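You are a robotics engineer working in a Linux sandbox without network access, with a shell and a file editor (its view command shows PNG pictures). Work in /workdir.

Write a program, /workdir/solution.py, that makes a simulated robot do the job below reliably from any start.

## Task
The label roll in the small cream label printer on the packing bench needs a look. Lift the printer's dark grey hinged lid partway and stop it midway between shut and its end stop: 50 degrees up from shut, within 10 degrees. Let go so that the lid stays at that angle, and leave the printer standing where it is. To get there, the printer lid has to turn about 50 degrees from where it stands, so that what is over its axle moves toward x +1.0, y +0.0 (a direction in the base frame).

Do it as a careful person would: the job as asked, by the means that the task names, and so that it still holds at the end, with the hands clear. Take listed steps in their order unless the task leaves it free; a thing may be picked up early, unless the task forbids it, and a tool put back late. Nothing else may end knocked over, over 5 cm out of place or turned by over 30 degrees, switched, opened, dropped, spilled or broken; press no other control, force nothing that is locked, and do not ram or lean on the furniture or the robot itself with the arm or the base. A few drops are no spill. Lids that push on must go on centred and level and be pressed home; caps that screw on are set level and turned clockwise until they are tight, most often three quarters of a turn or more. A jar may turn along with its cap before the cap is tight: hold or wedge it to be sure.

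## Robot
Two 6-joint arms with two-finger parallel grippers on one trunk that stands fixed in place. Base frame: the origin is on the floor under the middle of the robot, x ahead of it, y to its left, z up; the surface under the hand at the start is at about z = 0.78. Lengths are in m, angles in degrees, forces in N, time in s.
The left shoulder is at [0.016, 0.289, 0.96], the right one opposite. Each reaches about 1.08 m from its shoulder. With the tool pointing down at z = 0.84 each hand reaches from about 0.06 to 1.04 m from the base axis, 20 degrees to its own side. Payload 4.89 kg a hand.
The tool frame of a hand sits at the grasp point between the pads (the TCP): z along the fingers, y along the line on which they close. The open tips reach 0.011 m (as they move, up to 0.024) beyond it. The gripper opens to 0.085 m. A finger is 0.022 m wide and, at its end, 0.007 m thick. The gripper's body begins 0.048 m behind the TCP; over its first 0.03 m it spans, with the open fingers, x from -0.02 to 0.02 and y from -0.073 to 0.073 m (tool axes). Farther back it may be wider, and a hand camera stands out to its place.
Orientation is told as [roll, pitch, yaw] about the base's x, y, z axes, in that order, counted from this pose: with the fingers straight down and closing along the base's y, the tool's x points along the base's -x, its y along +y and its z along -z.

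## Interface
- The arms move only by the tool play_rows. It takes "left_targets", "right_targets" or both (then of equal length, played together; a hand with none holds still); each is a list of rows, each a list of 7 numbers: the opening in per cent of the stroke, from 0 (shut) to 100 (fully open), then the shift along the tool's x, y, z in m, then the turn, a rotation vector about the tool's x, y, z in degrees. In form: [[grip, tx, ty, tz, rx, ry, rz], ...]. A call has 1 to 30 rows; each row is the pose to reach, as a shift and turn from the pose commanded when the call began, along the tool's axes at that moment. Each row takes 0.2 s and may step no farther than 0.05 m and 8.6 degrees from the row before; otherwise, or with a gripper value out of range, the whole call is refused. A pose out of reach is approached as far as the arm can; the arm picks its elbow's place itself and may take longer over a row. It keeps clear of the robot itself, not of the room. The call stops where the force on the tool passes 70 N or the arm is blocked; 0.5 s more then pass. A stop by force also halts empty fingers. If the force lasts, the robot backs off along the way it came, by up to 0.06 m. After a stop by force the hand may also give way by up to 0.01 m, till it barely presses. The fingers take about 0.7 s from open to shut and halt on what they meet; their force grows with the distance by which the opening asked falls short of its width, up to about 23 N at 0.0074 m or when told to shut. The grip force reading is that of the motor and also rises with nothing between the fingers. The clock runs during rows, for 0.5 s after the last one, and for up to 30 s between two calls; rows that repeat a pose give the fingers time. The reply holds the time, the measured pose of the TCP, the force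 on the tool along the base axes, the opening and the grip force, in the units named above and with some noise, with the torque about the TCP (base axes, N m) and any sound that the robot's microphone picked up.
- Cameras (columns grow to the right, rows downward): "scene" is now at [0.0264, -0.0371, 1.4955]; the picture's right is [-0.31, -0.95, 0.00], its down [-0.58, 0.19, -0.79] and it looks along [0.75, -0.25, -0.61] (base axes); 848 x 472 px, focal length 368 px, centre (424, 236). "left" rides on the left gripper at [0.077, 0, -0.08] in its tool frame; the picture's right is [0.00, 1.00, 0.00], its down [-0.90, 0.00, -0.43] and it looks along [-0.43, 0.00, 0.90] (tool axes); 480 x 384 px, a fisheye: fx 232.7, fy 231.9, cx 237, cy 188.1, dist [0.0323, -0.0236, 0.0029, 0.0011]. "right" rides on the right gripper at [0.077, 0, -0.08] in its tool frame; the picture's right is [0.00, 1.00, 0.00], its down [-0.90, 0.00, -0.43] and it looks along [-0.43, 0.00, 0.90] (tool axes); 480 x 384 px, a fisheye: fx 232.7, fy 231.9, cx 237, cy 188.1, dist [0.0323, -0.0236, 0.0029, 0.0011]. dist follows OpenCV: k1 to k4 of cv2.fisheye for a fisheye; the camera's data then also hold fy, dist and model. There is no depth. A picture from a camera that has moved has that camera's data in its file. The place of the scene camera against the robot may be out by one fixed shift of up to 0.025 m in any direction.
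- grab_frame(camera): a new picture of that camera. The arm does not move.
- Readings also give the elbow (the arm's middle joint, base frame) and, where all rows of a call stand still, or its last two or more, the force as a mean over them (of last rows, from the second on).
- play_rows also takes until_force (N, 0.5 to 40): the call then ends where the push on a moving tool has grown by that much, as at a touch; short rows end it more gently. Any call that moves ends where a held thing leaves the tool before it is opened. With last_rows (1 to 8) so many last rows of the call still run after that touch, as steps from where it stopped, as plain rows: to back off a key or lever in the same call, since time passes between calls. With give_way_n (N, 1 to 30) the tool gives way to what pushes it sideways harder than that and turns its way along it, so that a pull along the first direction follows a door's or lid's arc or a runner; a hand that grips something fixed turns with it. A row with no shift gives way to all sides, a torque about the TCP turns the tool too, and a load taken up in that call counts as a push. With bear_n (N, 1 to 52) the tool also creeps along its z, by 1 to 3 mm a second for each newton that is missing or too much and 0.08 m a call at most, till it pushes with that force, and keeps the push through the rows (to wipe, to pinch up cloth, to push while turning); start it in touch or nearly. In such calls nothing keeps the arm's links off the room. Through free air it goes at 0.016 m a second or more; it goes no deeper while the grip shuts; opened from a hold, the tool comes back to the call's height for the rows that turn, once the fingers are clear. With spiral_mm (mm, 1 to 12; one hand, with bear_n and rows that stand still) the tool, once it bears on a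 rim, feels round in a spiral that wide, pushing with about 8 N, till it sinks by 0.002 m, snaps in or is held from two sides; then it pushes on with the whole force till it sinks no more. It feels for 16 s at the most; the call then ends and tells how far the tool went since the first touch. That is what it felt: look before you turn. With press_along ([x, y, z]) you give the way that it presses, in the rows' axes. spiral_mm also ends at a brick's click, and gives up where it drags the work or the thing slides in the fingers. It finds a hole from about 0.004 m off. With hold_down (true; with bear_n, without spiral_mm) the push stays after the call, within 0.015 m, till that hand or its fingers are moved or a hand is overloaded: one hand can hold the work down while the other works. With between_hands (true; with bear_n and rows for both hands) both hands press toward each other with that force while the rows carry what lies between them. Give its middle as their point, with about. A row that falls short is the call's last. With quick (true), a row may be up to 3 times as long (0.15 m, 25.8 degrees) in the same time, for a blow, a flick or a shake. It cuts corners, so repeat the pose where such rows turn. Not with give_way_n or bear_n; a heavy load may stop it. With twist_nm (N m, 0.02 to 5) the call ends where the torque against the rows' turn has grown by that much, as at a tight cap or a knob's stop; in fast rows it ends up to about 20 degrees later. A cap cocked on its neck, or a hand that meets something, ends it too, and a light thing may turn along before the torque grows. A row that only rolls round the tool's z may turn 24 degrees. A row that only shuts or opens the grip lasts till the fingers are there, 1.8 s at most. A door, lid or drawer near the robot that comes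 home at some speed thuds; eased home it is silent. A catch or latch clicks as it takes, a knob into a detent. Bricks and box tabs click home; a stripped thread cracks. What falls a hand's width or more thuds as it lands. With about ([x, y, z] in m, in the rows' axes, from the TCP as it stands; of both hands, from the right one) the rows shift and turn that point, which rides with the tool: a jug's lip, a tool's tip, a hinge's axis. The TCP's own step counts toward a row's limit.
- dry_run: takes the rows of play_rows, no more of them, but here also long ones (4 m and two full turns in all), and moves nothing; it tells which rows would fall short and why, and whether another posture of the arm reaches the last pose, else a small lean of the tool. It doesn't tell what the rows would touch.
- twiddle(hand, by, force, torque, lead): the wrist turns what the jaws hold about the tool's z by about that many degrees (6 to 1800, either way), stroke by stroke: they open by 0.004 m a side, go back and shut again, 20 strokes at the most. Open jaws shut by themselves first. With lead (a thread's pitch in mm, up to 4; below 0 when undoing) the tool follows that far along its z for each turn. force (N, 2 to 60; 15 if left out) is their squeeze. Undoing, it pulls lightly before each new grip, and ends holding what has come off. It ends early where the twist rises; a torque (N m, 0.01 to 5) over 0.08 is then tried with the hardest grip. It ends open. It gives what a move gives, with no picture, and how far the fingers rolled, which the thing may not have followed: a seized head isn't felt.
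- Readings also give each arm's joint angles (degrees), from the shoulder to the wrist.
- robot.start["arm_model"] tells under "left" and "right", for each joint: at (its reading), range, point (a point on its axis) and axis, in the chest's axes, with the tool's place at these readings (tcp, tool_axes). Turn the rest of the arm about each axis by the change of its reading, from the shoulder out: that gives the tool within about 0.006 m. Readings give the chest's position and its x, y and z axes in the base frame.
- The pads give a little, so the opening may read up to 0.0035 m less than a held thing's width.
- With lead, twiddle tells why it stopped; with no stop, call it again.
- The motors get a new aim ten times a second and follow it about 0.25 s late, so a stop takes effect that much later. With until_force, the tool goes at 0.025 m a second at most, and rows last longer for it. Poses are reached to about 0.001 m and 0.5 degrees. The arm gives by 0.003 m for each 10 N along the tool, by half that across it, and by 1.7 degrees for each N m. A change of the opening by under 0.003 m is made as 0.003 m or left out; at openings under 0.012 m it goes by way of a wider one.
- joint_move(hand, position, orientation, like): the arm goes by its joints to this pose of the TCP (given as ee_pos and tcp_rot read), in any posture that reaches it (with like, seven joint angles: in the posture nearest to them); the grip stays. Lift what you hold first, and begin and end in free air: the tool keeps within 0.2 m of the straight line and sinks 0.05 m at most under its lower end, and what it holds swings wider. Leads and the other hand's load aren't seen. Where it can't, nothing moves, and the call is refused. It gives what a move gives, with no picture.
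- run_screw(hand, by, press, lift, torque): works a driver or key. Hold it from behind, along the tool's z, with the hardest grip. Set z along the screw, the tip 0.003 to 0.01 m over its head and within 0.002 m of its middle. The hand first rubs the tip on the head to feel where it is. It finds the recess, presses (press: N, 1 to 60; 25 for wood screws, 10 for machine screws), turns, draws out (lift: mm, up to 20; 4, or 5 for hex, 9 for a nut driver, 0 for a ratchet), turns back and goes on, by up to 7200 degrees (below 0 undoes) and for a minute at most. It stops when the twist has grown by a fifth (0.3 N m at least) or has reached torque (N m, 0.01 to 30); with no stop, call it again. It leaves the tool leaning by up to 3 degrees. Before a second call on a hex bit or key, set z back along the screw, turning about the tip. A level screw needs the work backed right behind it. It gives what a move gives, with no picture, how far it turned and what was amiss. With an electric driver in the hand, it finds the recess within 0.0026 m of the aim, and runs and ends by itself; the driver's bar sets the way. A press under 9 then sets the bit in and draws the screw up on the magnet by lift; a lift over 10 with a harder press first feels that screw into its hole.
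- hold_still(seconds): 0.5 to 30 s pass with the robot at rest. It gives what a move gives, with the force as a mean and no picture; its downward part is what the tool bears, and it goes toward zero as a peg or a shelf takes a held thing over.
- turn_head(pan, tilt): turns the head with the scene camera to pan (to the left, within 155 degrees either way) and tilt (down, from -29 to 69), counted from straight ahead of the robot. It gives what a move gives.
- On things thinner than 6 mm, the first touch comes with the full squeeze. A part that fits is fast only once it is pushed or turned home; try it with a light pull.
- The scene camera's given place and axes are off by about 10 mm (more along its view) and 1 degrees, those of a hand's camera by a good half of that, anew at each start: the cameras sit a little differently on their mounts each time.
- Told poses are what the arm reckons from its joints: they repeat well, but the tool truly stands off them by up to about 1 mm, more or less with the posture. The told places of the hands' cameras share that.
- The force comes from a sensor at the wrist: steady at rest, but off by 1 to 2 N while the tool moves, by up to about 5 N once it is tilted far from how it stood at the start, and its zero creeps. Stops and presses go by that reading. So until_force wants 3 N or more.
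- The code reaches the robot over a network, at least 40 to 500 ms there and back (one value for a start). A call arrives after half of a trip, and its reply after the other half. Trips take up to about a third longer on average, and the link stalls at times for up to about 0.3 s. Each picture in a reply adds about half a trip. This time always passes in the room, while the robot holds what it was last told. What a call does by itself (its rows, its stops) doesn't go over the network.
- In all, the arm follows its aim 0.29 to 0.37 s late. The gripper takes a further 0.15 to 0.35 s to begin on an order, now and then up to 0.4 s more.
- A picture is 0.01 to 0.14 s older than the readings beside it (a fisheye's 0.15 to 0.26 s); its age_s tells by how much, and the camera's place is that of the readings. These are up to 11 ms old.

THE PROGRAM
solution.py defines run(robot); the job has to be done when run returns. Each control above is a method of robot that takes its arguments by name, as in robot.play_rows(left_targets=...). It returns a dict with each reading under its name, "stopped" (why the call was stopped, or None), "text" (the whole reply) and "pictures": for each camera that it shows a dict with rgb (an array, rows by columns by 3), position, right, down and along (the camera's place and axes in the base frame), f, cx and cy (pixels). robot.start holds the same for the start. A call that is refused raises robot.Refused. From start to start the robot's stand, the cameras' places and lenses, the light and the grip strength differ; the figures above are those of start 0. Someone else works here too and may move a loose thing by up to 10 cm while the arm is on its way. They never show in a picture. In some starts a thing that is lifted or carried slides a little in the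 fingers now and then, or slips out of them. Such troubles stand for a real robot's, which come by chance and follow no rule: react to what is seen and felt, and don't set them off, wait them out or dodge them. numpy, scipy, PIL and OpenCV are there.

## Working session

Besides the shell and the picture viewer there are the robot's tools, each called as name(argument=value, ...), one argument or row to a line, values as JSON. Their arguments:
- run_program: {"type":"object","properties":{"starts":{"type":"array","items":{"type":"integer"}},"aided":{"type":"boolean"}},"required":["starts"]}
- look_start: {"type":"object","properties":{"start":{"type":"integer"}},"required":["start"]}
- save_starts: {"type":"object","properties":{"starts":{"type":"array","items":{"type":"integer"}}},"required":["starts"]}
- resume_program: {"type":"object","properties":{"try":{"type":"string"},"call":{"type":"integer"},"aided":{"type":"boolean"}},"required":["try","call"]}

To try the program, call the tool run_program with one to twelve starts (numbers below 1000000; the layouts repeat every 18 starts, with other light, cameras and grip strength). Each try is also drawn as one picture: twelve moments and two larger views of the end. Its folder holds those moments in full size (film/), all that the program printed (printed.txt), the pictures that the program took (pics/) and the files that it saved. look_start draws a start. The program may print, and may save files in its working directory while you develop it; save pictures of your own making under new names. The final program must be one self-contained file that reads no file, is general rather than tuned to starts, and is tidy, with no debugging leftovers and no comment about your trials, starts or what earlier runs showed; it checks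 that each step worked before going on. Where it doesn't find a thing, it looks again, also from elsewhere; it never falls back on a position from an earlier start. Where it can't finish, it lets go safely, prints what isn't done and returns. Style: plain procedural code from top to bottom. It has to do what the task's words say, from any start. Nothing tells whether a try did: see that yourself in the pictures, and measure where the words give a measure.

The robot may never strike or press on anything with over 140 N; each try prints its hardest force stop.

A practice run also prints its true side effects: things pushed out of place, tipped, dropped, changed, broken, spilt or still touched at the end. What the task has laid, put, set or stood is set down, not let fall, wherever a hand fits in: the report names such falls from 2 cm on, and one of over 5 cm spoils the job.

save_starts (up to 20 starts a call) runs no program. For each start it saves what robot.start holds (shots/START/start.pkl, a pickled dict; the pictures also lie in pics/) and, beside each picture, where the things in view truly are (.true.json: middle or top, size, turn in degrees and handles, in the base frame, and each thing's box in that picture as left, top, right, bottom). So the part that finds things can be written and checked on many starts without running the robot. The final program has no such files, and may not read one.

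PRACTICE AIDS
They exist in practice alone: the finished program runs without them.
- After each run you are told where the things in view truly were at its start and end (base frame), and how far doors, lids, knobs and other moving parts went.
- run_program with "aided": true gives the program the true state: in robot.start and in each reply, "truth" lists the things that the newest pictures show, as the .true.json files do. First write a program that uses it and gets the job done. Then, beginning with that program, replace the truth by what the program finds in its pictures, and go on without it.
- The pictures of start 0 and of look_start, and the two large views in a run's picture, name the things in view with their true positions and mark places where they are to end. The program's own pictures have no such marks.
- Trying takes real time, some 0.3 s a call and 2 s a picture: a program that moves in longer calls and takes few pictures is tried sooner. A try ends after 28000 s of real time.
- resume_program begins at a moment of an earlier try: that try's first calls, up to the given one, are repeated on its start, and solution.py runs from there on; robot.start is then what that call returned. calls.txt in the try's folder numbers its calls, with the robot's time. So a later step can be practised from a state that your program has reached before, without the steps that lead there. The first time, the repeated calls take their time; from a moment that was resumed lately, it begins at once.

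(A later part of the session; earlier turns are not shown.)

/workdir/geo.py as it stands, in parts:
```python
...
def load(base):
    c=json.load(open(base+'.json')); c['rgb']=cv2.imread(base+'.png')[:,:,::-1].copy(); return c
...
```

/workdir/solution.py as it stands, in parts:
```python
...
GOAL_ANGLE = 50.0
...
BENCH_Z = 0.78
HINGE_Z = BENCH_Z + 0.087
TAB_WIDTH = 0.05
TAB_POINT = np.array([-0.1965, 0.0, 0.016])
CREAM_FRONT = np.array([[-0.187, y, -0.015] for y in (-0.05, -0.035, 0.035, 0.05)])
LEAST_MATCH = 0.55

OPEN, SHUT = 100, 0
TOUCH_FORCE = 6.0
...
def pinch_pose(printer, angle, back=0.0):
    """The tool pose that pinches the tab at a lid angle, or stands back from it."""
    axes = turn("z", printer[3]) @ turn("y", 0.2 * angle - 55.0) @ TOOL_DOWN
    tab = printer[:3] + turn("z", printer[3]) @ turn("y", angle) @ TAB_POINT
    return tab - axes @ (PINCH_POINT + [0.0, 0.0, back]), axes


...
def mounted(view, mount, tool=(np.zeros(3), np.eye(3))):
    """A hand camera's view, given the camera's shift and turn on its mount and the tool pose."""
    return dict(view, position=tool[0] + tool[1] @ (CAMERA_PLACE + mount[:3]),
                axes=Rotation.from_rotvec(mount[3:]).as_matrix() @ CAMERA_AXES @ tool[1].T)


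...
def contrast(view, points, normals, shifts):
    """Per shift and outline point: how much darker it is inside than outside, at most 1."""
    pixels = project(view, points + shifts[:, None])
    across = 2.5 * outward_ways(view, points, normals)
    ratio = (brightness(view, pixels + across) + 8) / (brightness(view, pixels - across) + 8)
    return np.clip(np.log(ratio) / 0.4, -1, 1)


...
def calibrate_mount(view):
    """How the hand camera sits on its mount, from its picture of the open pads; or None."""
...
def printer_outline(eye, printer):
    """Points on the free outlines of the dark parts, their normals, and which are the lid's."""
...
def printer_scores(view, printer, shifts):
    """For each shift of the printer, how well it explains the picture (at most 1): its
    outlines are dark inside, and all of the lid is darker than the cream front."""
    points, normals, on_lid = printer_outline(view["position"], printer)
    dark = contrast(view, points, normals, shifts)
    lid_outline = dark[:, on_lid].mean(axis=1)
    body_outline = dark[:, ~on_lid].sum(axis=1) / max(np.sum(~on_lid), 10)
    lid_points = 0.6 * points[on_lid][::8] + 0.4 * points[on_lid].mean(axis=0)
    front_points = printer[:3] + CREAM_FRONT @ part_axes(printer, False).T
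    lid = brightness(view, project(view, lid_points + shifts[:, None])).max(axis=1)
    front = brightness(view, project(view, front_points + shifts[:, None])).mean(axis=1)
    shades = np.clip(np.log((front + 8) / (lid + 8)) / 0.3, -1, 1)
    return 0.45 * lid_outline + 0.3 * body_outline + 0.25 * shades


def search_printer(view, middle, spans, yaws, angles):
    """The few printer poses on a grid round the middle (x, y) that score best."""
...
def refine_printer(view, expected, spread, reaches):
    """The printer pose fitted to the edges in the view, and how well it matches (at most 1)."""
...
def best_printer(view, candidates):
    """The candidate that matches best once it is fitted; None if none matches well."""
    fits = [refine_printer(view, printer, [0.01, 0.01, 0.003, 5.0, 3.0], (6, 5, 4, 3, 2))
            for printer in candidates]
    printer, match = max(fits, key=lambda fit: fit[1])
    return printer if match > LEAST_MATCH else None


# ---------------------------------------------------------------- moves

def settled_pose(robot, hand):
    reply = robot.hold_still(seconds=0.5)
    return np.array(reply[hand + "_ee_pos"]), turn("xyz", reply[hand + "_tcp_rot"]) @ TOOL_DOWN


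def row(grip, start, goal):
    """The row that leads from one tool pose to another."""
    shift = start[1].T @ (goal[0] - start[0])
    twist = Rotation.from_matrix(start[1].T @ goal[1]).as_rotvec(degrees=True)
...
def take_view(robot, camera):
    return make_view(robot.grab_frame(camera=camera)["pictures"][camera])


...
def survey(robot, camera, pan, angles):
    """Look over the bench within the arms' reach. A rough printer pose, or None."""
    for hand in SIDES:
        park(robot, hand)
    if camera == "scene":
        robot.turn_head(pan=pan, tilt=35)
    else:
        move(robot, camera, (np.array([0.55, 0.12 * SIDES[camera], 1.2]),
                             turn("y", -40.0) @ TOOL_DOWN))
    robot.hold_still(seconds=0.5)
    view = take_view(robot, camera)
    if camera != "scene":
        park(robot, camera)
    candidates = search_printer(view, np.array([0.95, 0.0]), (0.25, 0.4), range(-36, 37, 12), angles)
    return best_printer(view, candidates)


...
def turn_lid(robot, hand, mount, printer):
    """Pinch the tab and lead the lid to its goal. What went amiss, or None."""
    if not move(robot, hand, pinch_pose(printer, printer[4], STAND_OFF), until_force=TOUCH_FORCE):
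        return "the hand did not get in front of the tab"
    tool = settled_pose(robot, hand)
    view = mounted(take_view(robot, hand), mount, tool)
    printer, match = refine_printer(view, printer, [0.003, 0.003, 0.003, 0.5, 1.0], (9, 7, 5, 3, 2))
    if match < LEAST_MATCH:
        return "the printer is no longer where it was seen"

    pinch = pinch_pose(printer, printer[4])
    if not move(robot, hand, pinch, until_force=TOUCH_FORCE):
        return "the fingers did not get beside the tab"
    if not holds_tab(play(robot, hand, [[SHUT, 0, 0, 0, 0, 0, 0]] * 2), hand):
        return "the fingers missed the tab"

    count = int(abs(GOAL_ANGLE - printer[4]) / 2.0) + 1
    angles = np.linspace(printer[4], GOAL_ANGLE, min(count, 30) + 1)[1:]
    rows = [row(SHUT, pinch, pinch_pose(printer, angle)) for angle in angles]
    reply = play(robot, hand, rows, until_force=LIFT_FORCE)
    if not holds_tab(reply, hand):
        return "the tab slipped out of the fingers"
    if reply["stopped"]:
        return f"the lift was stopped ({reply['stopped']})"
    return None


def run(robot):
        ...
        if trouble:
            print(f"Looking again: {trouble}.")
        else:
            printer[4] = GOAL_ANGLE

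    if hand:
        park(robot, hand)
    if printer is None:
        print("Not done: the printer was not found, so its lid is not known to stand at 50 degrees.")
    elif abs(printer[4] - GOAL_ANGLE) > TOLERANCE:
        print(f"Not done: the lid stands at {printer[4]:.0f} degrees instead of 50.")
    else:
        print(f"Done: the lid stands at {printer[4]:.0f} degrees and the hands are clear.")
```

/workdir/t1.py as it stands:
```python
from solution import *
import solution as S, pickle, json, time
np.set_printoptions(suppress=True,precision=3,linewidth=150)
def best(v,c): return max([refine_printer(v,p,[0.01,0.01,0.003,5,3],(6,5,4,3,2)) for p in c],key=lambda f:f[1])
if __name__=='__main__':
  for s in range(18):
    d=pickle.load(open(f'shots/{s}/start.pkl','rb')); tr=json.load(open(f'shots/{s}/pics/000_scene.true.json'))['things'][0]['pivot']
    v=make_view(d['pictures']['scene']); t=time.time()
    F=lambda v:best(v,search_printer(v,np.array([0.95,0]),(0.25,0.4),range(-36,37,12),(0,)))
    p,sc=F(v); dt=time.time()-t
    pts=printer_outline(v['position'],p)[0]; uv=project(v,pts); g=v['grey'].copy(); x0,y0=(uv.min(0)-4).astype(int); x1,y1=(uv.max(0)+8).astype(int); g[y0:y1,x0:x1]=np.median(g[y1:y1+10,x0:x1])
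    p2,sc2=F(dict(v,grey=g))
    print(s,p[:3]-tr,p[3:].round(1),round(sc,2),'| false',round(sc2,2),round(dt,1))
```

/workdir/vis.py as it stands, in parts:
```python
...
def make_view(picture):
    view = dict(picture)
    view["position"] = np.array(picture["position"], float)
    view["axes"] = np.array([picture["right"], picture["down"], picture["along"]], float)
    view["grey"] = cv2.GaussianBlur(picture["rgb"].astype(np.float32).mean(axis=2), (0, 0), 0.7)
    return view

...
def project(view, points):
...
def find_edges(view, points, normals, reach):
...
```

```bash
cd /workdir && ls; ls runs | tail -20; cat t2.py
```

```text
calib.pkl
calib.py
calib2.py
crop.py
geo.py
lib.py
m.png
m0.png
m1.png
m2.png
mont.py
o1
pics
runs
shots
solution.py
start0
t1.py
t2.py
t3.py
tri.py
vis.py
002_start0
003_start0
004_start0
005_start1
005_start10
005_start11
005_start12
005_start2
005_start3
005_start4
005_start5
005_start6
005_start7
005_start8
005_start9
from t1 import *
np.set_printoptions(suppress=True,precision=1,linewidth=170)
sc=np.array([1000,1000,1000,1,1])
for s in range(1,13):
    E={e['tag']:e for e in pickle.load(open(f'runs/005_start{s}/data.pkl','rb'))}
    tr=lambda e:np.r_[e['truth']['pivot'],-np.degrees(e['truth']['axis'][0]),e['truth']['now']]
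    m=calibrate_mount(make_view(E['look']['pic'])); o=''
    p=tr(E['far'])+[.023,-.011,0,0,0]
    for k,k2 in [('far','pre'),('check','back')]:
        v=mounted(make_view(E[k]['pic']),m,E[k]['pose'])
        p,c=best(v,search_printer(v,p[:2],(.14,.14),p[3]+np.arange(-32,33,8),[p[4]])+search_printer(v,p[:2],(0,0),[p[3]],range(0,101,2)))
        o+=f' {k} {(p-tr(E[k]))*sc} {c:.2f}'
        v=mounted(make_view(E[k2]['pic']),m,E[k2]['pose']); T=tr(E[k2])
        q,c=refine_printer(v,p,[.003,.003,.003,.5,1],(9,7,5,3,2))
        o+=f' tab {1000*(pinch_pose(q,q[4])[0]-pinch_pose(T,T[4])[0])} {c:.2f} |'
    print(s,o,tr(E[k])[4])
```

run_program(
  starts=[100,101,102],
)

```text
start 100: the program ran to its end; ended at 61 s after 27 calls; force stops 0; side effects: none; picture: runs/006_start100/film.png
truly, at the start (base frame, m): printer lid middle [0.947, -0.02, 0.891], turned to -0.0 degrees (shut 0.0, open 100.0)
truly, at the end (base frame, m): printer lid middle [1.001, -0.02, 0.956], turned to 50.5 degrees (shut 0.0, open 100.0)
truly, parts that move: printer lid turns from 0 (shut) to 100 (open) degrees: -0 at the start, -0 to 50.5 on the way, 50.5 at the end; printer power switch turns from 0 (shut) to 90 (open) degrees: 90 at the start, 90 to 90 on the way, 90 at the end; print button slides from 0 (shut) to 4 (open) mm: -0 at the start, -0 to -0 on the way, -0 at the end; left bench drawer slides from 0 (shut) to 380 (open) mm: 0 at the start, 0 to 0 on the way, 0 at the end; scale power key slides from 0 (shut) to 2 (open) mm: -0 at the start, -0 to -0 on the way, -0 at the end
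Done: the lid stands at 51 degrees and the hands are clear.

start 101: the program ran to its end; ended at 53 s after 27 calls; force stops 0; side effects: none; picture: runs/006_start101/film.png
truly, at the start (base frame, m): printer lid middle [0.897, -0.02, 0.891], turned to -0.0 degrees (shut 0.0, open 100.0); ink pad middle [0.69, 0.22, 0.788], turned -90.0 degrees; inspection card middle [0.67, 0.03, 0.78], turned -86.0 degrees
truly, at the end (base frame, m): printer lid middle [0.951, -0.02, 0.956], turned to 50.3 degrees (shut 0.0, open 100.0)
truly, parts that move: printer lid turns from 0 (shut) to 100 (open) degrees: -0 at the start, -0 to 50.3 on the way, 50.3 at the end; printer power switch turns from 0 (shut) to 90 (open) degrees: 90 at the start, 90 to 90 on the way, 90 at the end; print button slides from 0 (shut) to 4 (open) mm: -0 at the start, -0 to -0 on the way, -0 at the end; left bench drawer slides from 0 (shut) to 380 (open) mm: 0 at the start, 0 to 0 on the way, 0 at the end; scale power key slides from 0 (shut) to 2 (open) mm: -0 at the start, -0 to -0 on the way, -0 at the end
Done: the lid stands at 51 degrees and the hands are clear.

start 102: the program ran to its end; ended at 55 s after 27 calls; force stops 0; side effects: none; picture: runs/006_start102/film.png
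truly, at the start (base frame, m): printer lid middle [0.947, -0.07, 0.891], turned to -0.0 degrees (shut 0.0, open 100.0); ink pad middle [0.74, 0.17, 0.788], turned -90.0 degrees
truly, at the end (base frame, m): printer lid middle [1.001, -0.07, 0.956], turned to 50.3 degrees (shut 0.0, open 100.0)
truly, parts that move: printer lid turns from 0 (shut) to 100 (open) degrees: -0 at the start, -0 to 50.3 on the way, 50.3 at the end; printer power switch turns from 0 (shut) to 90 (open) degrees: 90 at the start, 90 to 90 on the way, 90 at the end; print button slides from 0 (shut) to 4 (open) mm: -0 at the start, -0 to -0 on the way, -0 at the end; left bench drawer slides from 0 (shut) to 380 (open) mm: 0 at the start, 0 to 0 on the way, 0 at the end; scale power key slides from 0 (shut) to 2 (open) mm: -0 at the start, -0 to -0 on the way, -0 at the end
Done: the lid stands at 50 degrees and the hands are clear.
```

View /workdir/runs/006_start100/film.png

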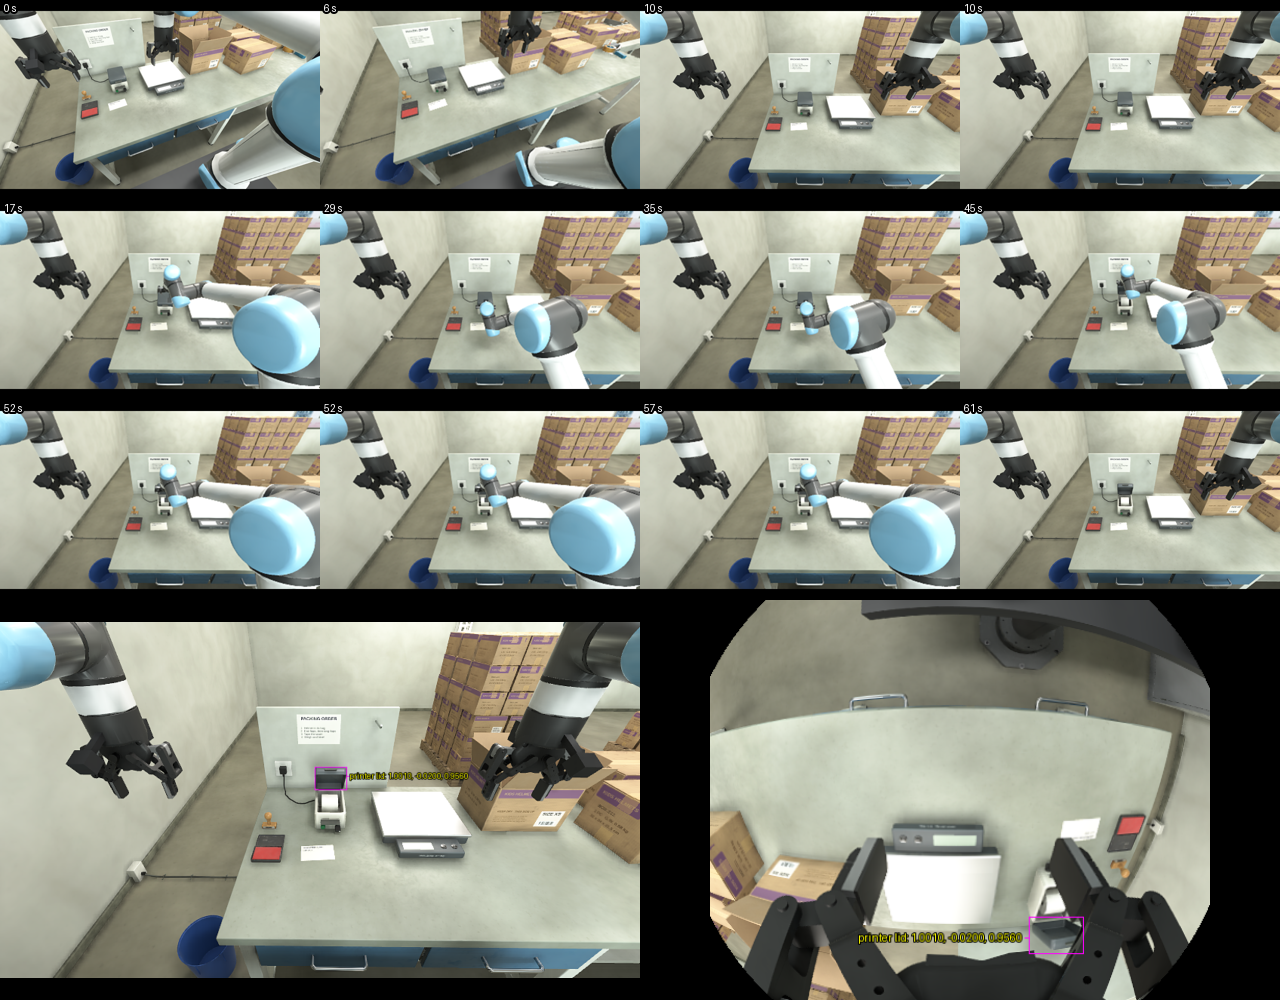

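```bash
cd /workdir && cat runs/006_start100/calls.txt | cut -c1-220; ls runs/006_start100/pics; cp solution.py v1.py
```

```text
1 1.1 s hold_still
2 3.2 s play_rows
3 4.5 s hold_still
4 6.4 s play_rows
5 8.2 s turn_head
6 9.4 s hold_still
7 9.7 s grab_frame
8 12.7 s hold_still
9 16.7 s play_rows
10 18.0 s hold_still
11 18.2 s grab_frame
12 21.6 s hold_still
13 28.8 s play_rows
14 30.1 s hold_still
15 30.3 s grab_frame
16 31.8 s hold_still
17 34.5 s play_rows
18 37.5 s play_rows
19 45.4 s play_rows
20 47.3 s play_rows
21 48.8 s play_rows
22 50.1 s hold_still
23 51.8 s play_rows
24 53.1 s hold_still
25 53.4 s grab_frame
26 57.0 s hold_still
27 61.0 s play_rows
000_left.json
000_left.png
000_right.json
000_right.png
000_scene.json
000_scene.png
008_scene.json
008_scene.png
013_right.json
013_right.png
018_right.json
018_right.png
031_right.json
031_right.png
```

```bash
cd /workdir && cat t1.py; cat > t4.py <<'EOF'
from t1 import *
np.set_printoptions(suppress=True,precision=2,linewidth=190)
rng=np.random.default_rng(0)
import collections
R=collections.defaultdict(list)
ims=[]
for s in range(1,13):
    E={e['tag']:e for e in pickle.load(open(f'runs/005_start{s}/data.pkl','rb'))}
    tr=lambda e:np.r_[e['truth']['pivot'],-np.degrees(e['truth']['axis'][0]),e['truth']['now']]
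    m=calibrate_mount(make_view(E['look']['pic']))
    for k in ['pre','back']:
        v=mounted(make_view(E[k]['pic']),m,E[k]['pose']); T=tr(E[k])
        for d in [0,.005,.01,.015,.02,.03,.05,.08]:
            for n in range(4):
                a=rng.uniform(0,6.28)
                p=T+[d*np.cos(a),d*np.sin(a),0,0,0]
                q,c=refine_printer(v,p,[.003,.003,.003,.5,1],(9,7,5,3,2))
                err=np.linalg.norm(pinch_pose(q,q[4])[0]-pinch_pose(T,T[4])[0])
                R[(int(round(T[4]/5)*5),d)].append((err,c))
        if k=='back':
            im=v['rgb'].copy(); pts,_,_=printer_outline(v['position'],T)
            for u in project(v,pts): cv2.circle(im,(int(u[0]),int(u[1])),1,(255,0,0),-1)
            cv2.putText(im,f'{T[4]:.0f}',(10,30),0,1,(255,255,0),2); ims.append(im)
for k in sorted(R):
    r=np.array(R[k]); g=r[r[:,0]<.004]; b=r[r[:,0]>=.004]
    print(k,'good',len(g),(g[:,1].min().round(2),g[:,1].max().round(2)) if len(g) else '', 'bad',len(b),(b[:,1].max().round(2), (1000*b[np.argmax(b[:,1]),0]).round()) if len(b) else '')
cv2.imwrite('m.png',np.vstack([np.hstack(ims[i:i+3]) for i in (0,3)])[...,::-1])
EOF
python3 t4.py
```

```text
from solution import *
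import solution as S, pickle, json, time
np.set_printoptions(suppress=True,precision=3,linewidth=150)
def best(v,c): return max([refine_printer(v,p,[0.01,0.01,0.003,5,3],(6,5,4,3,2)) for p in c],key=lambda f:f[1])
if __name__=='__main__':
  for s in range(18):
    d=pickle.load(open(f'shots/{s}/start.pkl','rb')); tr=json.load(open(f'shots/{s}/pics/000_scene.true.json'))['things'][0]['pivot']
    v=make_view(d['pictures']['scene']); t=time.time()
    F=lambda v:best(v,search_printer(v,np.array([0.95,0]),(0.25,0.4),range(-36,37,12),(0,)))
    p,sc=F(v); dt=time.time()-t
    pts=printer_outline(v['position'],p)[0]; uv=project(v,pts); g=v['grey'].copy(); x0,y0=(uv.min(0)-4).astype(int); x1,y1=(uv.max(0)+8).astype(int); g[y0:y1,x0:x1]=np.median(g[y1:y1+10,x0:x1])
    p2,sc2=F(dict(v,grey=g))
    print(s,p[:3]-tr,p[3:].round(1),round(sc,2),'| false',round(sc2,2),round(dt,1))
(0, 0) good 48 (np.float64(0.83), np.float64(0.95)) bad 0 
(0, 0.005) good 48 (np.float64(0.83), np.float64(0.95)) bad 0 
(0, 0.01) good 41 (np.float64(0.77), np.float64(0.95)) bad 7 (np.float64(0.84), np.float64(5.0))
(0, 0.015) good 28 (np.float64(0.78), np.float64(0.95)) bad 20 (np.float64(0.83), np.float64(5.0))
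(0, 0.02) good 7 (np.float64(0.8), np.float64(0.94)) bad 41 (np.float64(0.83), np.float64(7.0))
(0, 0.03) good 0  bad 48 (np.float64(0.73), np.float64(22.0))
(0, 0.05) good 0  bad 48 (np.float64(0.59), np.float64(48.0))
(0, 0.08) good 0  bad 48 (np.float64(0.49), np.float64(76.0))
(10, 0) good 4 (np.float64(0.88), np.float64(0.88)) bad 0 
(10, 0.005) good 4 (np.float64(0.86), np.float64(0.88)) bad 0 
(10, 0.01) good 4 (np.float64(0.88), np.float64(0.88)) bad 0 
(10, 0.015) good 3 (np.float64(0.85), np.float64(0.88)) bad 1 (np.float64(0.56), np.float64(20.0))
(10, 0.02) good 1 (np.float64(0.82), np.float64(0.82)) bad 3 (np.float64(0.56), np.float64(20.0))
(10, 0.03) good 0  bad 4 (np.float64(0.5), np.float64(27.0))
(10, 0.05) good 0  bad 4 (np.float64(0.47), np.float64(49.0))
(10, 0.08) good 0  bad 4 (np.float64(0.29), np.float64(81.0))
(20, 0) good 8 (np.float64(0.9), np.float64(0.9)) bad 0 
(20, 0.005) good 8 (np.float64(0.9), np.float64(0.9)) bad 0 
(20, 0.01) good 8 (np.float64(0.89), np.float64(0.9)) bad 0 
(20, 0.015) good 8 (np.float64(0.89), np.float64(0.9)) bad 0 
(20, 0.02) good 6 (np.float64(0.87), np.float64(0.9)) bad 2 (np.float64(0.68), np.float64(12.0))
(20, 0.03) good 0  bad 8 (np.float64(0.68), np.float64(15.0))
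(20, 0.05) good 0  bad 8 (np.float64(0.35), np.float64(45.0))
(20, 0.08) good 0  bad 8 (np.float64(0.42), np.float64(84.0))
(35, 0) good 8 (np.float64(0.73), np.float64(0.77)) bad 0 
(35, 0.005) good 8 (np.float64(0.72), np.float64(0.78)) bad 0 
(35, 0.01) good 8 (np.float64(0.72), np.float64(0.79)) bad 0 
(35, 0.015) good 8 (np.float64(0.72), np.float64(0.78)) bad 0 
(35, 0.02) good 5 (np.float64(0.74), np.float64(0.78)) bad 3 (np.float64(0.68), np.float64(8.0))
(35, 0.03) good 0  bad 8 (np.float64(0.58), np.float64(17.0))
(35, 0.05) good 0  bad 8 (np.float64(0.24), np.float64(48.0))
(35, 0.08) good 0  bad 8 (np.float64(0.27), np.float64(77.0))
(50, 0) good 20 (np.float64(0.72), np.float64(0.8)) bad 0 
(50, 0.005) good 20 (np.float64(0.72), np.float64(0.8)) bad 0 
(50, 0.01) good 20 (np.float64(0.72), np.float64(0.8)) bad 0 
(50, 0.015) good 18 (np.float64(0.72), np.float64(0.8)) bad 2 (np.float64(0.45), np.float64(12.0))
(50, 0.02) good 9 (np.float64(0.72), np.float64(0.8)) bad 11 (np.float64(0.59), np.float64(10.0))
(50, 0.03) good 0  bad 20 (np.float64(0.4), np.float64(28.0))
(50, 0.05) good 0  bad 20 (np.float64(0.23), np.float64(46.0))
(50, 0.08) good 0  bad 20 (np.float64(0.17), np.float64(79.0))
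(65, 0) good 8 (np.float64(0.45), np.float64(0.54)) bad 0 
(65, 0.005) good 8 (np.float64(0.44), np.float64(0.55)) bad 0 
(65, 0.01) good 8 (np.float64(0.43), np.float64(0.54)) bad 0 
(65, 0.015) good 7 (np.float64(0.3), np.float64(0.54)) bad 1 (np.float64(0.15), np.float64(13.0))
(65, 0.02) good 2 (np.float64(0.54), np.float64(0.54)) bad 6 (np.float64(0.43), np.float64(12.0))
(65, 0.03) good 0  bad 8 (np.float64(0.42), np.float64(19.0))
(65, 0.05) good 0  bad 8 (np.float64(0.14), np.float64(49.0))
(65, 0.08) good 0  bad 8 (np.float64(0.18), np.float64(75.0))
```

View /workdir/m.png

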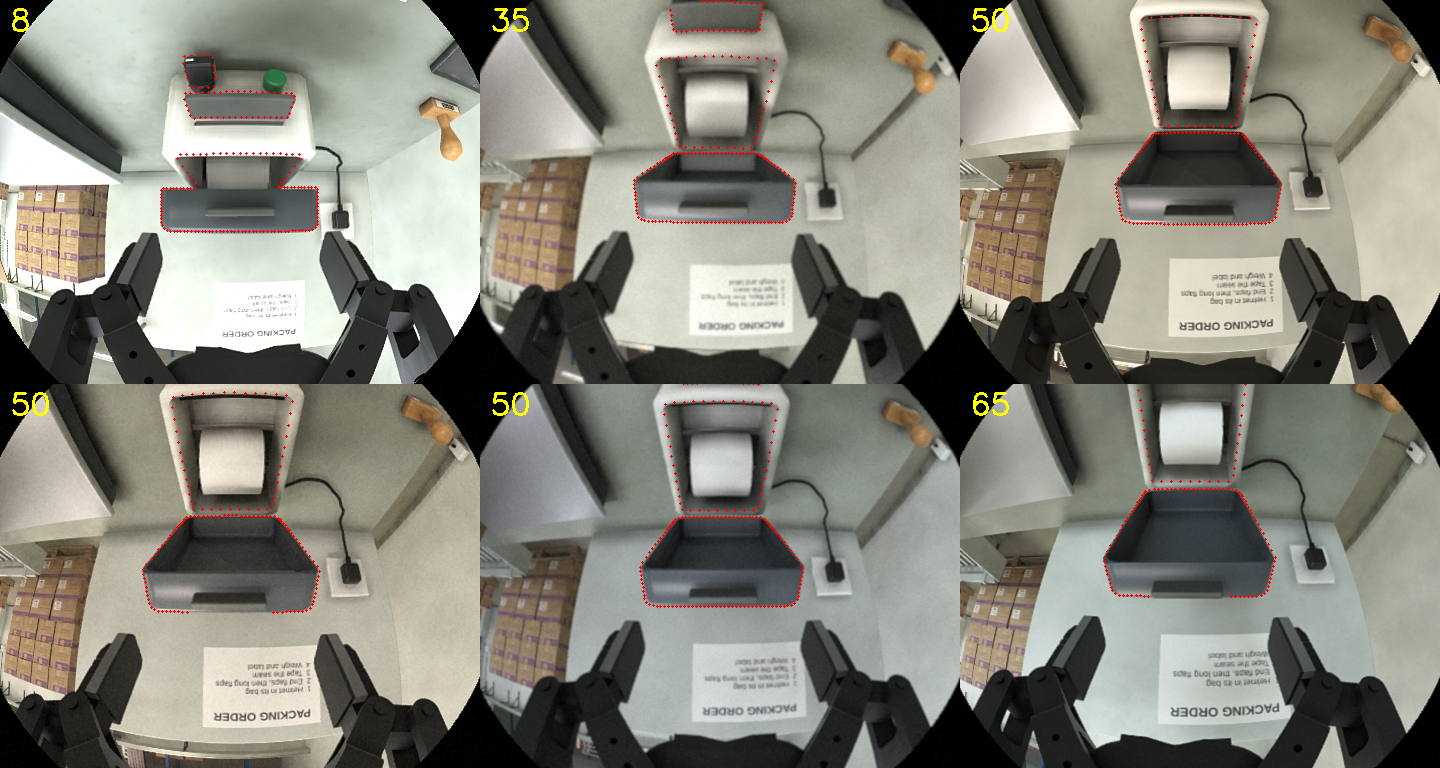

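```bash
cd /workdir && cat > t5.py <<'EOF'
from t1 import *
np.set_printoptions(suppress=True,precision=2,linewidth=190)
rng=np.random.default_rng(0)
import collections
def lid_share(view,printer):
    points,normals,on_lid=printer_outline(view['position'],printer)
    found,ways,weight=find_edges(view,points[on_lid],normals[on_lid],3)
    return np.mean((np.linalg.norm(found-project(view,points[on_lid]),axis=1)<2.0)&(weight>0.1))
def lid_con(view,printer):
    points,normals,on_lid=printer_outline(view['position'],printer)
    return contrast(view,points[on_lid],normals[on_lid],np.zeros((1,3))).mean()
R=collections.defaultdict(list)
for s in range(1,13):
    E={e['tag']:e for e in pickle.load(open(f'runs/005_start{s}/data.pkl','rb'))}
    tr=lambda e:np.r_[e['truth']['pivot'],-np.degrees(e['truth']['axis'][0]),e['truth']['now']]
    m=calibrate_mount(make_view(E['look']['pic']))
    for k in ['pre','back']:
        v=mounted(make_view(E[k]['pic']),m,E[k]['pose']); T=tr(E[k])
        for d in [0,.005,.01,.015,.02,.025,.03,.04,.05,.08]:
            for n in range(6):
                a=rng.uniform(0,6.28)
                p=T+[d*np.cos(a),d*np.sin(a),0,0,0]+rng.normal(size=5)*[.001,.001,.001,.3,.4]
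                q,c=refine_printer(v,p,[.003,.003,.003,.5,1],(9,7,5,3,2))
                err=np.linalg.norm(pinch_pose(q,q[4])[0]-pinch_pose(T,T[4])[0])
                R[int(round(T[4]/5)*5)].append((err*1000,c,lid_share(v,q),lid_con(v,q),np.linalg.norm(q[:3]-p[:3])*1000,d*1000))
for k in sorted(R):
    r=np.array(R[k])
    print(k)
    g=r[r[:,5]==0]; print('   d=0  min',g.min(0),'max',g.max(0))
    for lo,hi in [(0,3),(3,6),(6,10),(10,15),(15,25),(25,200)]:
        g=r[(r[:,0]>=lo)&(r[:,0]<hi)]
        if len(g): print('  ',lo,hi,len(g),'min',g[:,1:5].min(0),'max',g[:,1:5].max(0))
EOF
python3 t5.py
```

```text
0
   d=0  min [0.17 0.79 0.95 0.89 0.36 0.  ] max [3.27 0.95 1.   1.   3.32 0.  ]
   0 3 245 min [0.77 0.85 0.89 0.36] max [ 0.96  1.    1.   25.86]
   3 6 37 min [0.7  0.8  0.74 3.07] max [ 0.9   0.99  1.   20.06]
   6 10 14 min [0.69 0.76 0.71 6.57] max [ 0.83  0.91  0.92 15.83]
   10 15 12 min [0.51 0.65 0.6  2.78] max [ 0.75  0.85  0.89 13.72]
   15 25 105 min [0.32 0.35 0.38 0.71] max [ 0.72  0.86  0.9  13.24]
   25 200 307 min [-0.09  0.16  0.    0.53] max [ 0.7   0.85  0.88 14.63]
10
   d=0  min [1.2  0.87 0.98 0.96 2.03 0.  ] max [1.41 0.88 1.   0.96 3.36 0.  ]
   0 3 25 min [0.85 0.97 0.95 2.03] max [ 0.88  1.    0.97 19.4 ]
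   3 6 1 min [ 0.84  0.95  0.95 17.24] max [ 0.84  0.95  0.95 17.24]
   15 25 7 min [0.43 0.39 0.36 4.1 ] max [0.56 0.68 0.53 9.37]
   25 200 27 min [0.   0.3  0.08 1.7 ] max [0.5  0.64 0.59 8.71]
20
   d=0  min [1.12 0.89 0.97 0.94 0.73 0.  ] max [1.75 0.91 0.99 0.97 3.97 0.  ]
   0 3 58 min [0.87 0.95 0.94 0.73] max [ 0.91  0.99  0.97 24.77]
   3 6 2 min [ 0.77  0.8   0.85 18.94] max [ 0.86  0.87  0.92 20.93]
   6 10 3 min [0.63 0.63 0.7  8.32] max [ 0.7   0.77  0.72 10.37]
   15 25 12 min [0.47 0.56 0.51 3.98] max [ 0.61  0.75  0.75 17.53]
   25 200 45 min [-0.08  0.11  0.01  0.45] max [ 0.5   0.65  0.62 13.41]
35
   d=0  min [0.7  0.72 0.93 0.77 0.95 0.  ] max [1.71 0.78 0.96 0.78 3.32 0.  ]
   0 3 55 min [0.69 0.81 0.74 0.95] max [ 0.79  0.96  0.8  23.62]
   6 10 3 min [ 0.67  0.75  0.77 13.66] max [ 0.68  0.83  0.82 18.53]
   10 15 1 min [0.34 0.38 0.33 3.98] max [0.34 0.38 0.33 3.98]
   15 25 10 min [0.03 0.39 0.22 1.59] max [ 0.62  0.76  0.79 20.62]
   25 200 51 min [-0.05  0.15  0.1   1.18] max [ 0.51  0.72  0.64 13.56]
50
   d=0  min [0.54 0.72 0.9  0.78 0.54 0.  ] max [1.59 0.8  0.99 0.94 4.32 0.  ]
   0 3 134 min [0.72 0.9  0.78 0.54] max [ 0.8   1.    0.95 24.67]
   6 10 8 min [ 0.58  0.59  0.6  14.93] max [ 0.6   0.63  0.65 26.43]
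   10 15 9 min [0.39 0.39 0.4  1.07] max [ 0.61  0.59  0.58 20.16]
   15 25 24 min [ 0.16  0.29 -0.02  1.5 ] max [ 0.51  0.71  0.67 14.98]
   25 200 125 min [-0.1   0.   -0.11  0.27] max [ 0.47  0.57  0.61 16.91]
65
   d=0  min [1.24 0.43 0.79 0.88 0.88 0.  ] max [1.97 0.55 1.   0.93 6.32 0.  ]
   0 3 49 min [0.38 0.79 0.8  0.88] max [ 0.55  1.    0.94 25.1 ]
   6 10 1 min [ 0.34  0.66  0.6  11.07] max [ 0.34  0.66  0.6  11.07]
   10 15 7 min [0.09 0.24 0.36 5.04] max [ 0.35  0.63  0.59 11.28]
   15 25 17 min [-0.03  0.17  0.11  4.36] max [ 0.46  0.7   0.61 16.14]
   25 200 46 min [-0.11  0.02 -0.01  0.18] max [ 0.17  0.48  0.43 11.67]
```

```bash
cd /workdir && cat > t6.py <<'EOF'
from t1 import *
np.set_printoptions(suppress=True,precision=2,linewidth=190)
import collections
from multiprocessing import Pool
tab=lambda q:pinch_pose(q,q[4])[0]
def job(s):
    rng=np.random.default_rng(s); out=[]
    E={e['tag']:e for e in pickle.load(open(f'runs/005_start{s}/data.pkl','rb'))}
    tr=lambda e:np.r_[e['truth']['pivot'],-np.degrees(e['truth']['axis'][0]),e['truth']['now']]
    m=calibrate_mount(make_view(E['look']['pic']))
    for k in ['pre','back']:
        v=mounted(make_view(E[k]['pic']),m,E[k]['pose']); T=tr(E[k])
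        for d in [0,0,.01,.02,.025,.03,.04,.05,.08,.1]:
            for n in range(2):
                a=rng.uniform(0,6.28)
                p=T+[d*np.cos(a),d*np.sin(a),0,0,0]+rng.normal(size=5)*[.001,.001,.001,.3,.4]
                t=time.time()
                cands=[p]+search_printer(v,p[:2],(.11,.11),[p[3]],[p[4]])
                fits=[refine_printer(v,c,[.003,.003,.003,.5,1],(9,7,5,3,2)) for c in cands]
                q,c=max(fits,key=lambda f:f[1])
                out.append((int(round(T[4]/5)*5),np.linalg.norm(tab(q)-tab(T))*1000,c,np.linalg.norm(tab(q)-tab(p))*1000,d*1000,time.time()-t))
    return out
if __name__=='__main__':
    R=np.array(sum(Pool(4).map(job,range(1,13)),[]))
    for k in np.unique(R[:,0]):
        r=R[R[:,0]==k][:,1:]
        print(k)
        g=r[r[:,3]==0]; print('   d=0  min',g.min(0),'max',g.max(0))
        for lo,hi in [(0,3),(3,6),(6,10),(10,15),(15,25),(25,200)]:
            g=r[(r[:,0]>=lo)&(r[:,0]<hi)]
            if len(g): print('  ',lo,hi,len(g),'min',g[:,1:4].min(0),'max',g[:,1:4].max(0))
EOF
nproc; time OMP_NUM_THREADS=1 python3 t6.py
```

```text
2
0.0
   d=0  min [0.22 0.84 0.74 0.   0.78] max [2.25 0.95 4.87 0.   1.27]
   0 3 237 min [0.83 0.74 0.  ] max [  0.95 102.18 100.  ]
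   3 6 3 min [ 0.79 29.57 30.  ] max [  0.8   98.75 100.  ]
10.0
   d=0  min [1.19 0.87 0.88 0.   1.18] max [1.56 0.88 4.84 0.   1.68]
   0 3 20 min [0.87 0.88 0.  ] max [  0.89 101.12 100.  ]
20.0
   d=0  min [1.46 0.9  1.11 0.   0.99] max [1.83 0.91 3.95 0.   1.65]
   0 3 40 min [0.9  1.11 0.  ] max [  0.92 100.07 100.  ]
35.0
   d=0  min [0.71 0.73 1.   0.   1.31] max [ 7.62  0.79 10.04  0.    1.67]
   0 3 39 min [0.72 1.   0.  ] max [  0.79 101.09 100.  ]
   6 10 1 min [ 0.74 10.04  0.  ] max [ 0.74 10.04  0.  ]
50.0
   d=0  min [0.55 0.72 1.84 0.   1.19] max [1.6  0.8  4.6  0.   1.82]
   0 3 100 min [0.72 1.84 0.  ] max [  0.8  103.52 100.  ]
65.0
   d=0  min [1.23 0.45 0.3  0.   1.11] max [2.15 0.55 3.01 0.   1.78]
   0 3 40 min [0.45 0.3  0.  ] max [  0.55 103.33 100.  ]
real	2m33.834s
user	5m1.805s
sys	0m1.253s
```

```bash
cd /workdir && python3 - <<'EOF'
s=open('solution.py').read()
s=s.replace('''LEAST_MATCH = 0.55
''','''LEAST_MATCH = 0.55
LEAST_CLOSE_MATCH = 0.35  # from close by, part of the body is out of the picture
''')
s=s.replace('''    return printer if match > LEAST_MATCH else None

''','''    return printer if match > LEAST_MATCH else None


def confirm_printer(view, printer):
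    """The printer pose fitted to a close view; None if another place matches clearly better."""
    rivals = search_printer(view, printer[:2], (0.11, 0.11), [printer[3]], [printer[4]])
    fits = [refine_printer(view, pose, [0.003, 0.003, 0.003, 0.5, 1.0], (9, 7, 5, 3, 2))
            for pose in [printer] + rivals]
    printer, match = fits[0]
    best_match = max(fit[1] for fit in fits)
    return printer if match > max(LEAST_CLOSE_MATCH, best_match - 0.06) else None

''')
s=s.replace('''    view = mounted(take_view(robot, hand), mount, tool)
    printer, match = refine_printer(view, printer, [0.003, 0.003, 0.003, 0.5, 1.0], (9, 7, 5, 3, 2))
    if match < LEAST_MATCH:
''','''    printer = confirm_printer(mounted(take_view(robot, hand), mount, tool), printer)
    if printer is None:
''')
s=s.replace('''    candidates = search_printer(view, np.array([0.95, 0.0]), (0.25, 0.4), range(-36, 37, 12), angles)
''','''    candidates = search_printer(view, REACH_MIDDLE, REACH_SPANS, range(-36, 37, 12), angles)
''')
s=s.replace('''HINGE_Z = BENCH_Z + 0.087
''','''REACH_MIDDLE, REACH_SPANS = np.array([0.95, 0.0]), (0.25, 0.4)  # the part of the bench searched
HINGE_Z = BENCH_Z + 0.087
''')
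s=s.replace('''"Not done: the printer was not found, so its lid is not known to stand at 50 degrees."''','''"Not done: the printer was not found, so its lid's angle is not known."''')
open('solution.py','w').write(s)
EOF
awk 'length>100' solution.py
cat > t7.py <<'EOF'
from t1 import *
from multiprocessing import Pool
tab=lambda q:pinch_pose(q,q[4])[0]
def job(s):
    rng=np.random.default_rng(s+50); out=[]
    E={e['tag']:e for e in pickle.load(open(f'runs/005_start{s}/data.pkl','rb'))}
    tr=lambda e:np.r_[e['truth']['pivot'],-np.degrees(e['truth']['axis'][0]),e['truth']['now']]
    m=calibrate_mount(make_view(E['look']['pic']))
    for k in ['pre','back']:
        v=mounted(make_view(E[k]['pic']),m,E[k]['pose']); T=tr(E[k])
        for d in [0,0,.003,.01,.015,.02,.025,.03,.05,.1]:
            for n in range(2):
                a=rng.uniform(0,6.28)
                p=T+[d*np.cos(a),d*np.sin(a),0,0,0]+rng.normal(size=5)*[.001,.001,.001,.3,.4]
                q=confirm_printer(v,p)
                out.append((d*1000,-1 if q is None else np.linalg.norm(tab(q)-tab(T))*1000))
    return out
if __name__=='__main__':
    R=np.array(sum(Pool(2).map(job,range(1,13)),[]))
    for d in np.unique(R[:,0]):
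        r=R[R[:,0]==d][:,1]
        print(d,'rejected',(r<0).sum(),'of',len(r),'worst accepted',np.sort(r)[-3:].round(1))
EOF
time OMP_NUM_THREADS=1 python3 t7.py
```

```text
/workdir/solution.py:232: RuntimeWarning: Mean of empty slice.
  lid_outline = dark[:, on_lid].mean(axis=1)
numpy/_core/_methods.py:136: RuntimeWarning: invalid value encountered in divide
  ret = um.true_divide(
/workdir/solution.py:234: RuntimeWarning: Mean of empty slice.
  lid_points = 0.6 * points[on_lid][::8] + 0.4 * points[on_lid].mean(axis=0)
multiprocessing.pool.RemoteTraceback: 
"""
Traceback (most recent call last):
  File "/workdir/t7.py", line 15, in job
    q=confirm_printer(v,p)
  File "/workdir/solution.py", line 287, in confirm_printer
    rivals = search_printer(view, printer[:2], (0.11, 0.11), [printer[3]], [printer[4]])
  File "/workdir/solution.py", line 253, in search_printer
    scores = printer_scores(view, printer, shifts)
  File "/workdir/solution.py", line 236, in printer_scores
    lid = brightness(view, project(view, lid_points + shifts[:, None])).max(axis=1)
ValueError: zero-size array to reduction operation maximum which has no identity
"""

The above exception was the direct cause of the following exception:

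Traceback (most recent call last):
  File "/workdir/t7.py", line 19, in <module>
    R=np.array(sum(Pool(2).map(job,range(1,13)),[]))
                   ~~~~~~~~~~~^^^^^^^^^^^^^^^^^
ValueError: zero-size array to reduction operation maximum which has no identity

real	2m16.741s
user	4m23.327s
sys	0m1.194s
```

```bash
cd /workdir && python3 - <<'EOF'
s=open('solution.py').read()
s=s.replace('''    points, normals, on_lid = printer_outline(view["position"], printer)
    dark = contrast(''','''    points, normals, on_lid = printer_outline(view["position"], printer)
    if on_lid.sum() < 20:
        return np.full(len(shifts), -1.0)
    dark = contrast(''')
open('solution.py','w').write(s)
EOF
time OMP_NUM_THREADS=1 python3 t7.py
```

```text
0.0 rejected 0 of 96 worst accepted [2.2 2.2 2.2]
3.0 rejected 0 of 48 worst accepted [2.2 2.3 3.4]
10.0 rejected 6 of 48 worst accepted [2.4 2.7 2.8]
15.0 rejected 25 of 48 worst accepted [3.1 3.9 4.1]
20.0 rejected 36 of 48 worst accepted [1.8 2.  2.1]
25.0 rejected 45 of 48 worst accepted [0.7 1.1 1.4]
30.0 rejected 47 of 48 worst accepted [-1.  -1.   0.7]
50.0 rejected 48 of 48 worst accepted [-1. -1. -1.]
100.0 rejected 48 of 48 worst accepted [-1. -1. -1.]
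real	2m23.385s
user	4m41.368s
sys	0m1.126s
```

```bash
cd /workdir && cp solution.py final.py && cat > mkdev.py <<'EOF'
import pickle, numpy as np
fp={}
for s in range(18):
    d=pickle.load(open(f'shots/{s}/start.pkl','rb'))
    fp[s]=[float(x) for x in d['pictures']['scene']['position']]+[float(d['pictures']['scene']['f'])]+[float(x) for x in d['right_ee_pos']]
src=open('final.py').read()+f'''

# ---- dev only
FP={fp}
'''+'''
_run,_survey,_inspect,_confirm,_turn=run,survey,inspect,confirm_printer,turn_lid
N=dict(s=0,i=0,c=0,t=0); M=[None]
def survey(robot,camera,pan,angles):
    N['s']+=1; m=M[0]
    if (m==9 and N['s']<=1) or (m==10 and N['s']<=2): return None
    p=_survey(robot,camera,pan,angles)
    print(' survey',camera,pan,None if p is None else p.round(3))
    if p is not None and N['s']==1:
        if m==11: p=p+[0,.1,0,0,0]
        if m==12: p=p+[-.09,-.04,0,20,0]
        if m==16: p=p+[.1,0,0,0,0]
        if m==17: p=p+[0,-.1,0,-15,0]
    return p
def inspect(robot,hand,printer):
    N['i']+=1; m=M[0]
    if m in (13,14) and N['i']==2: return None,None
    p,mount=_inspect(robot,hand,printer)
    print(' inspect',hand,None if p is None else p.round(3))
    if p is not None and N['i']==1:
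        p=p+{1:[.03,0,0,0,0],2:[.1,0,0,0,0],3:[0,.08,0,0,0],4:[.05,-.05,0,0,0]}.get(m,0)
    return p,mount
def confirm_printer(view,printer):
    N['c']+=1; p=_confirm(view,printer)
    if p is not None and N['c']==1:
        p=p+{5:[-.025,0,0,0,0],6:[0,.022,0,0,0],15:[.02,0,0,0,0]}.get(M[0],0)
    return p
def turn_lid(robot,hand,mount,printer):
    global GOAL_ANGLE
    N['t']+=1; m=M[0]
    if N['t']==1: GOAL_ANGLE={7:20.,8:72.,13:12.}.get(m,50.)
    r=_turn(robot,hand,mount,printer); GOAL_ANGLE=50.
    if N['t']==1 and m in (7,13): r='injected'
    return r
def run(robot):
    np.set_printoptions(suppress=True)
    st=robot.start; f=np.r_[st['pictures']['scene']['position'],st['pictures']['scene']['f'],st['right_ee_pos']]
    M[0]=min(FP,key=lambda s:np.abs(f-FP[s]).sum()); print('mode',M[0])
    _run(robot)
'''
open('solution.py','w').write(src)
EOF
python3 mkdev.py && python3 -c "import solution"
```

```text
(no output)
```

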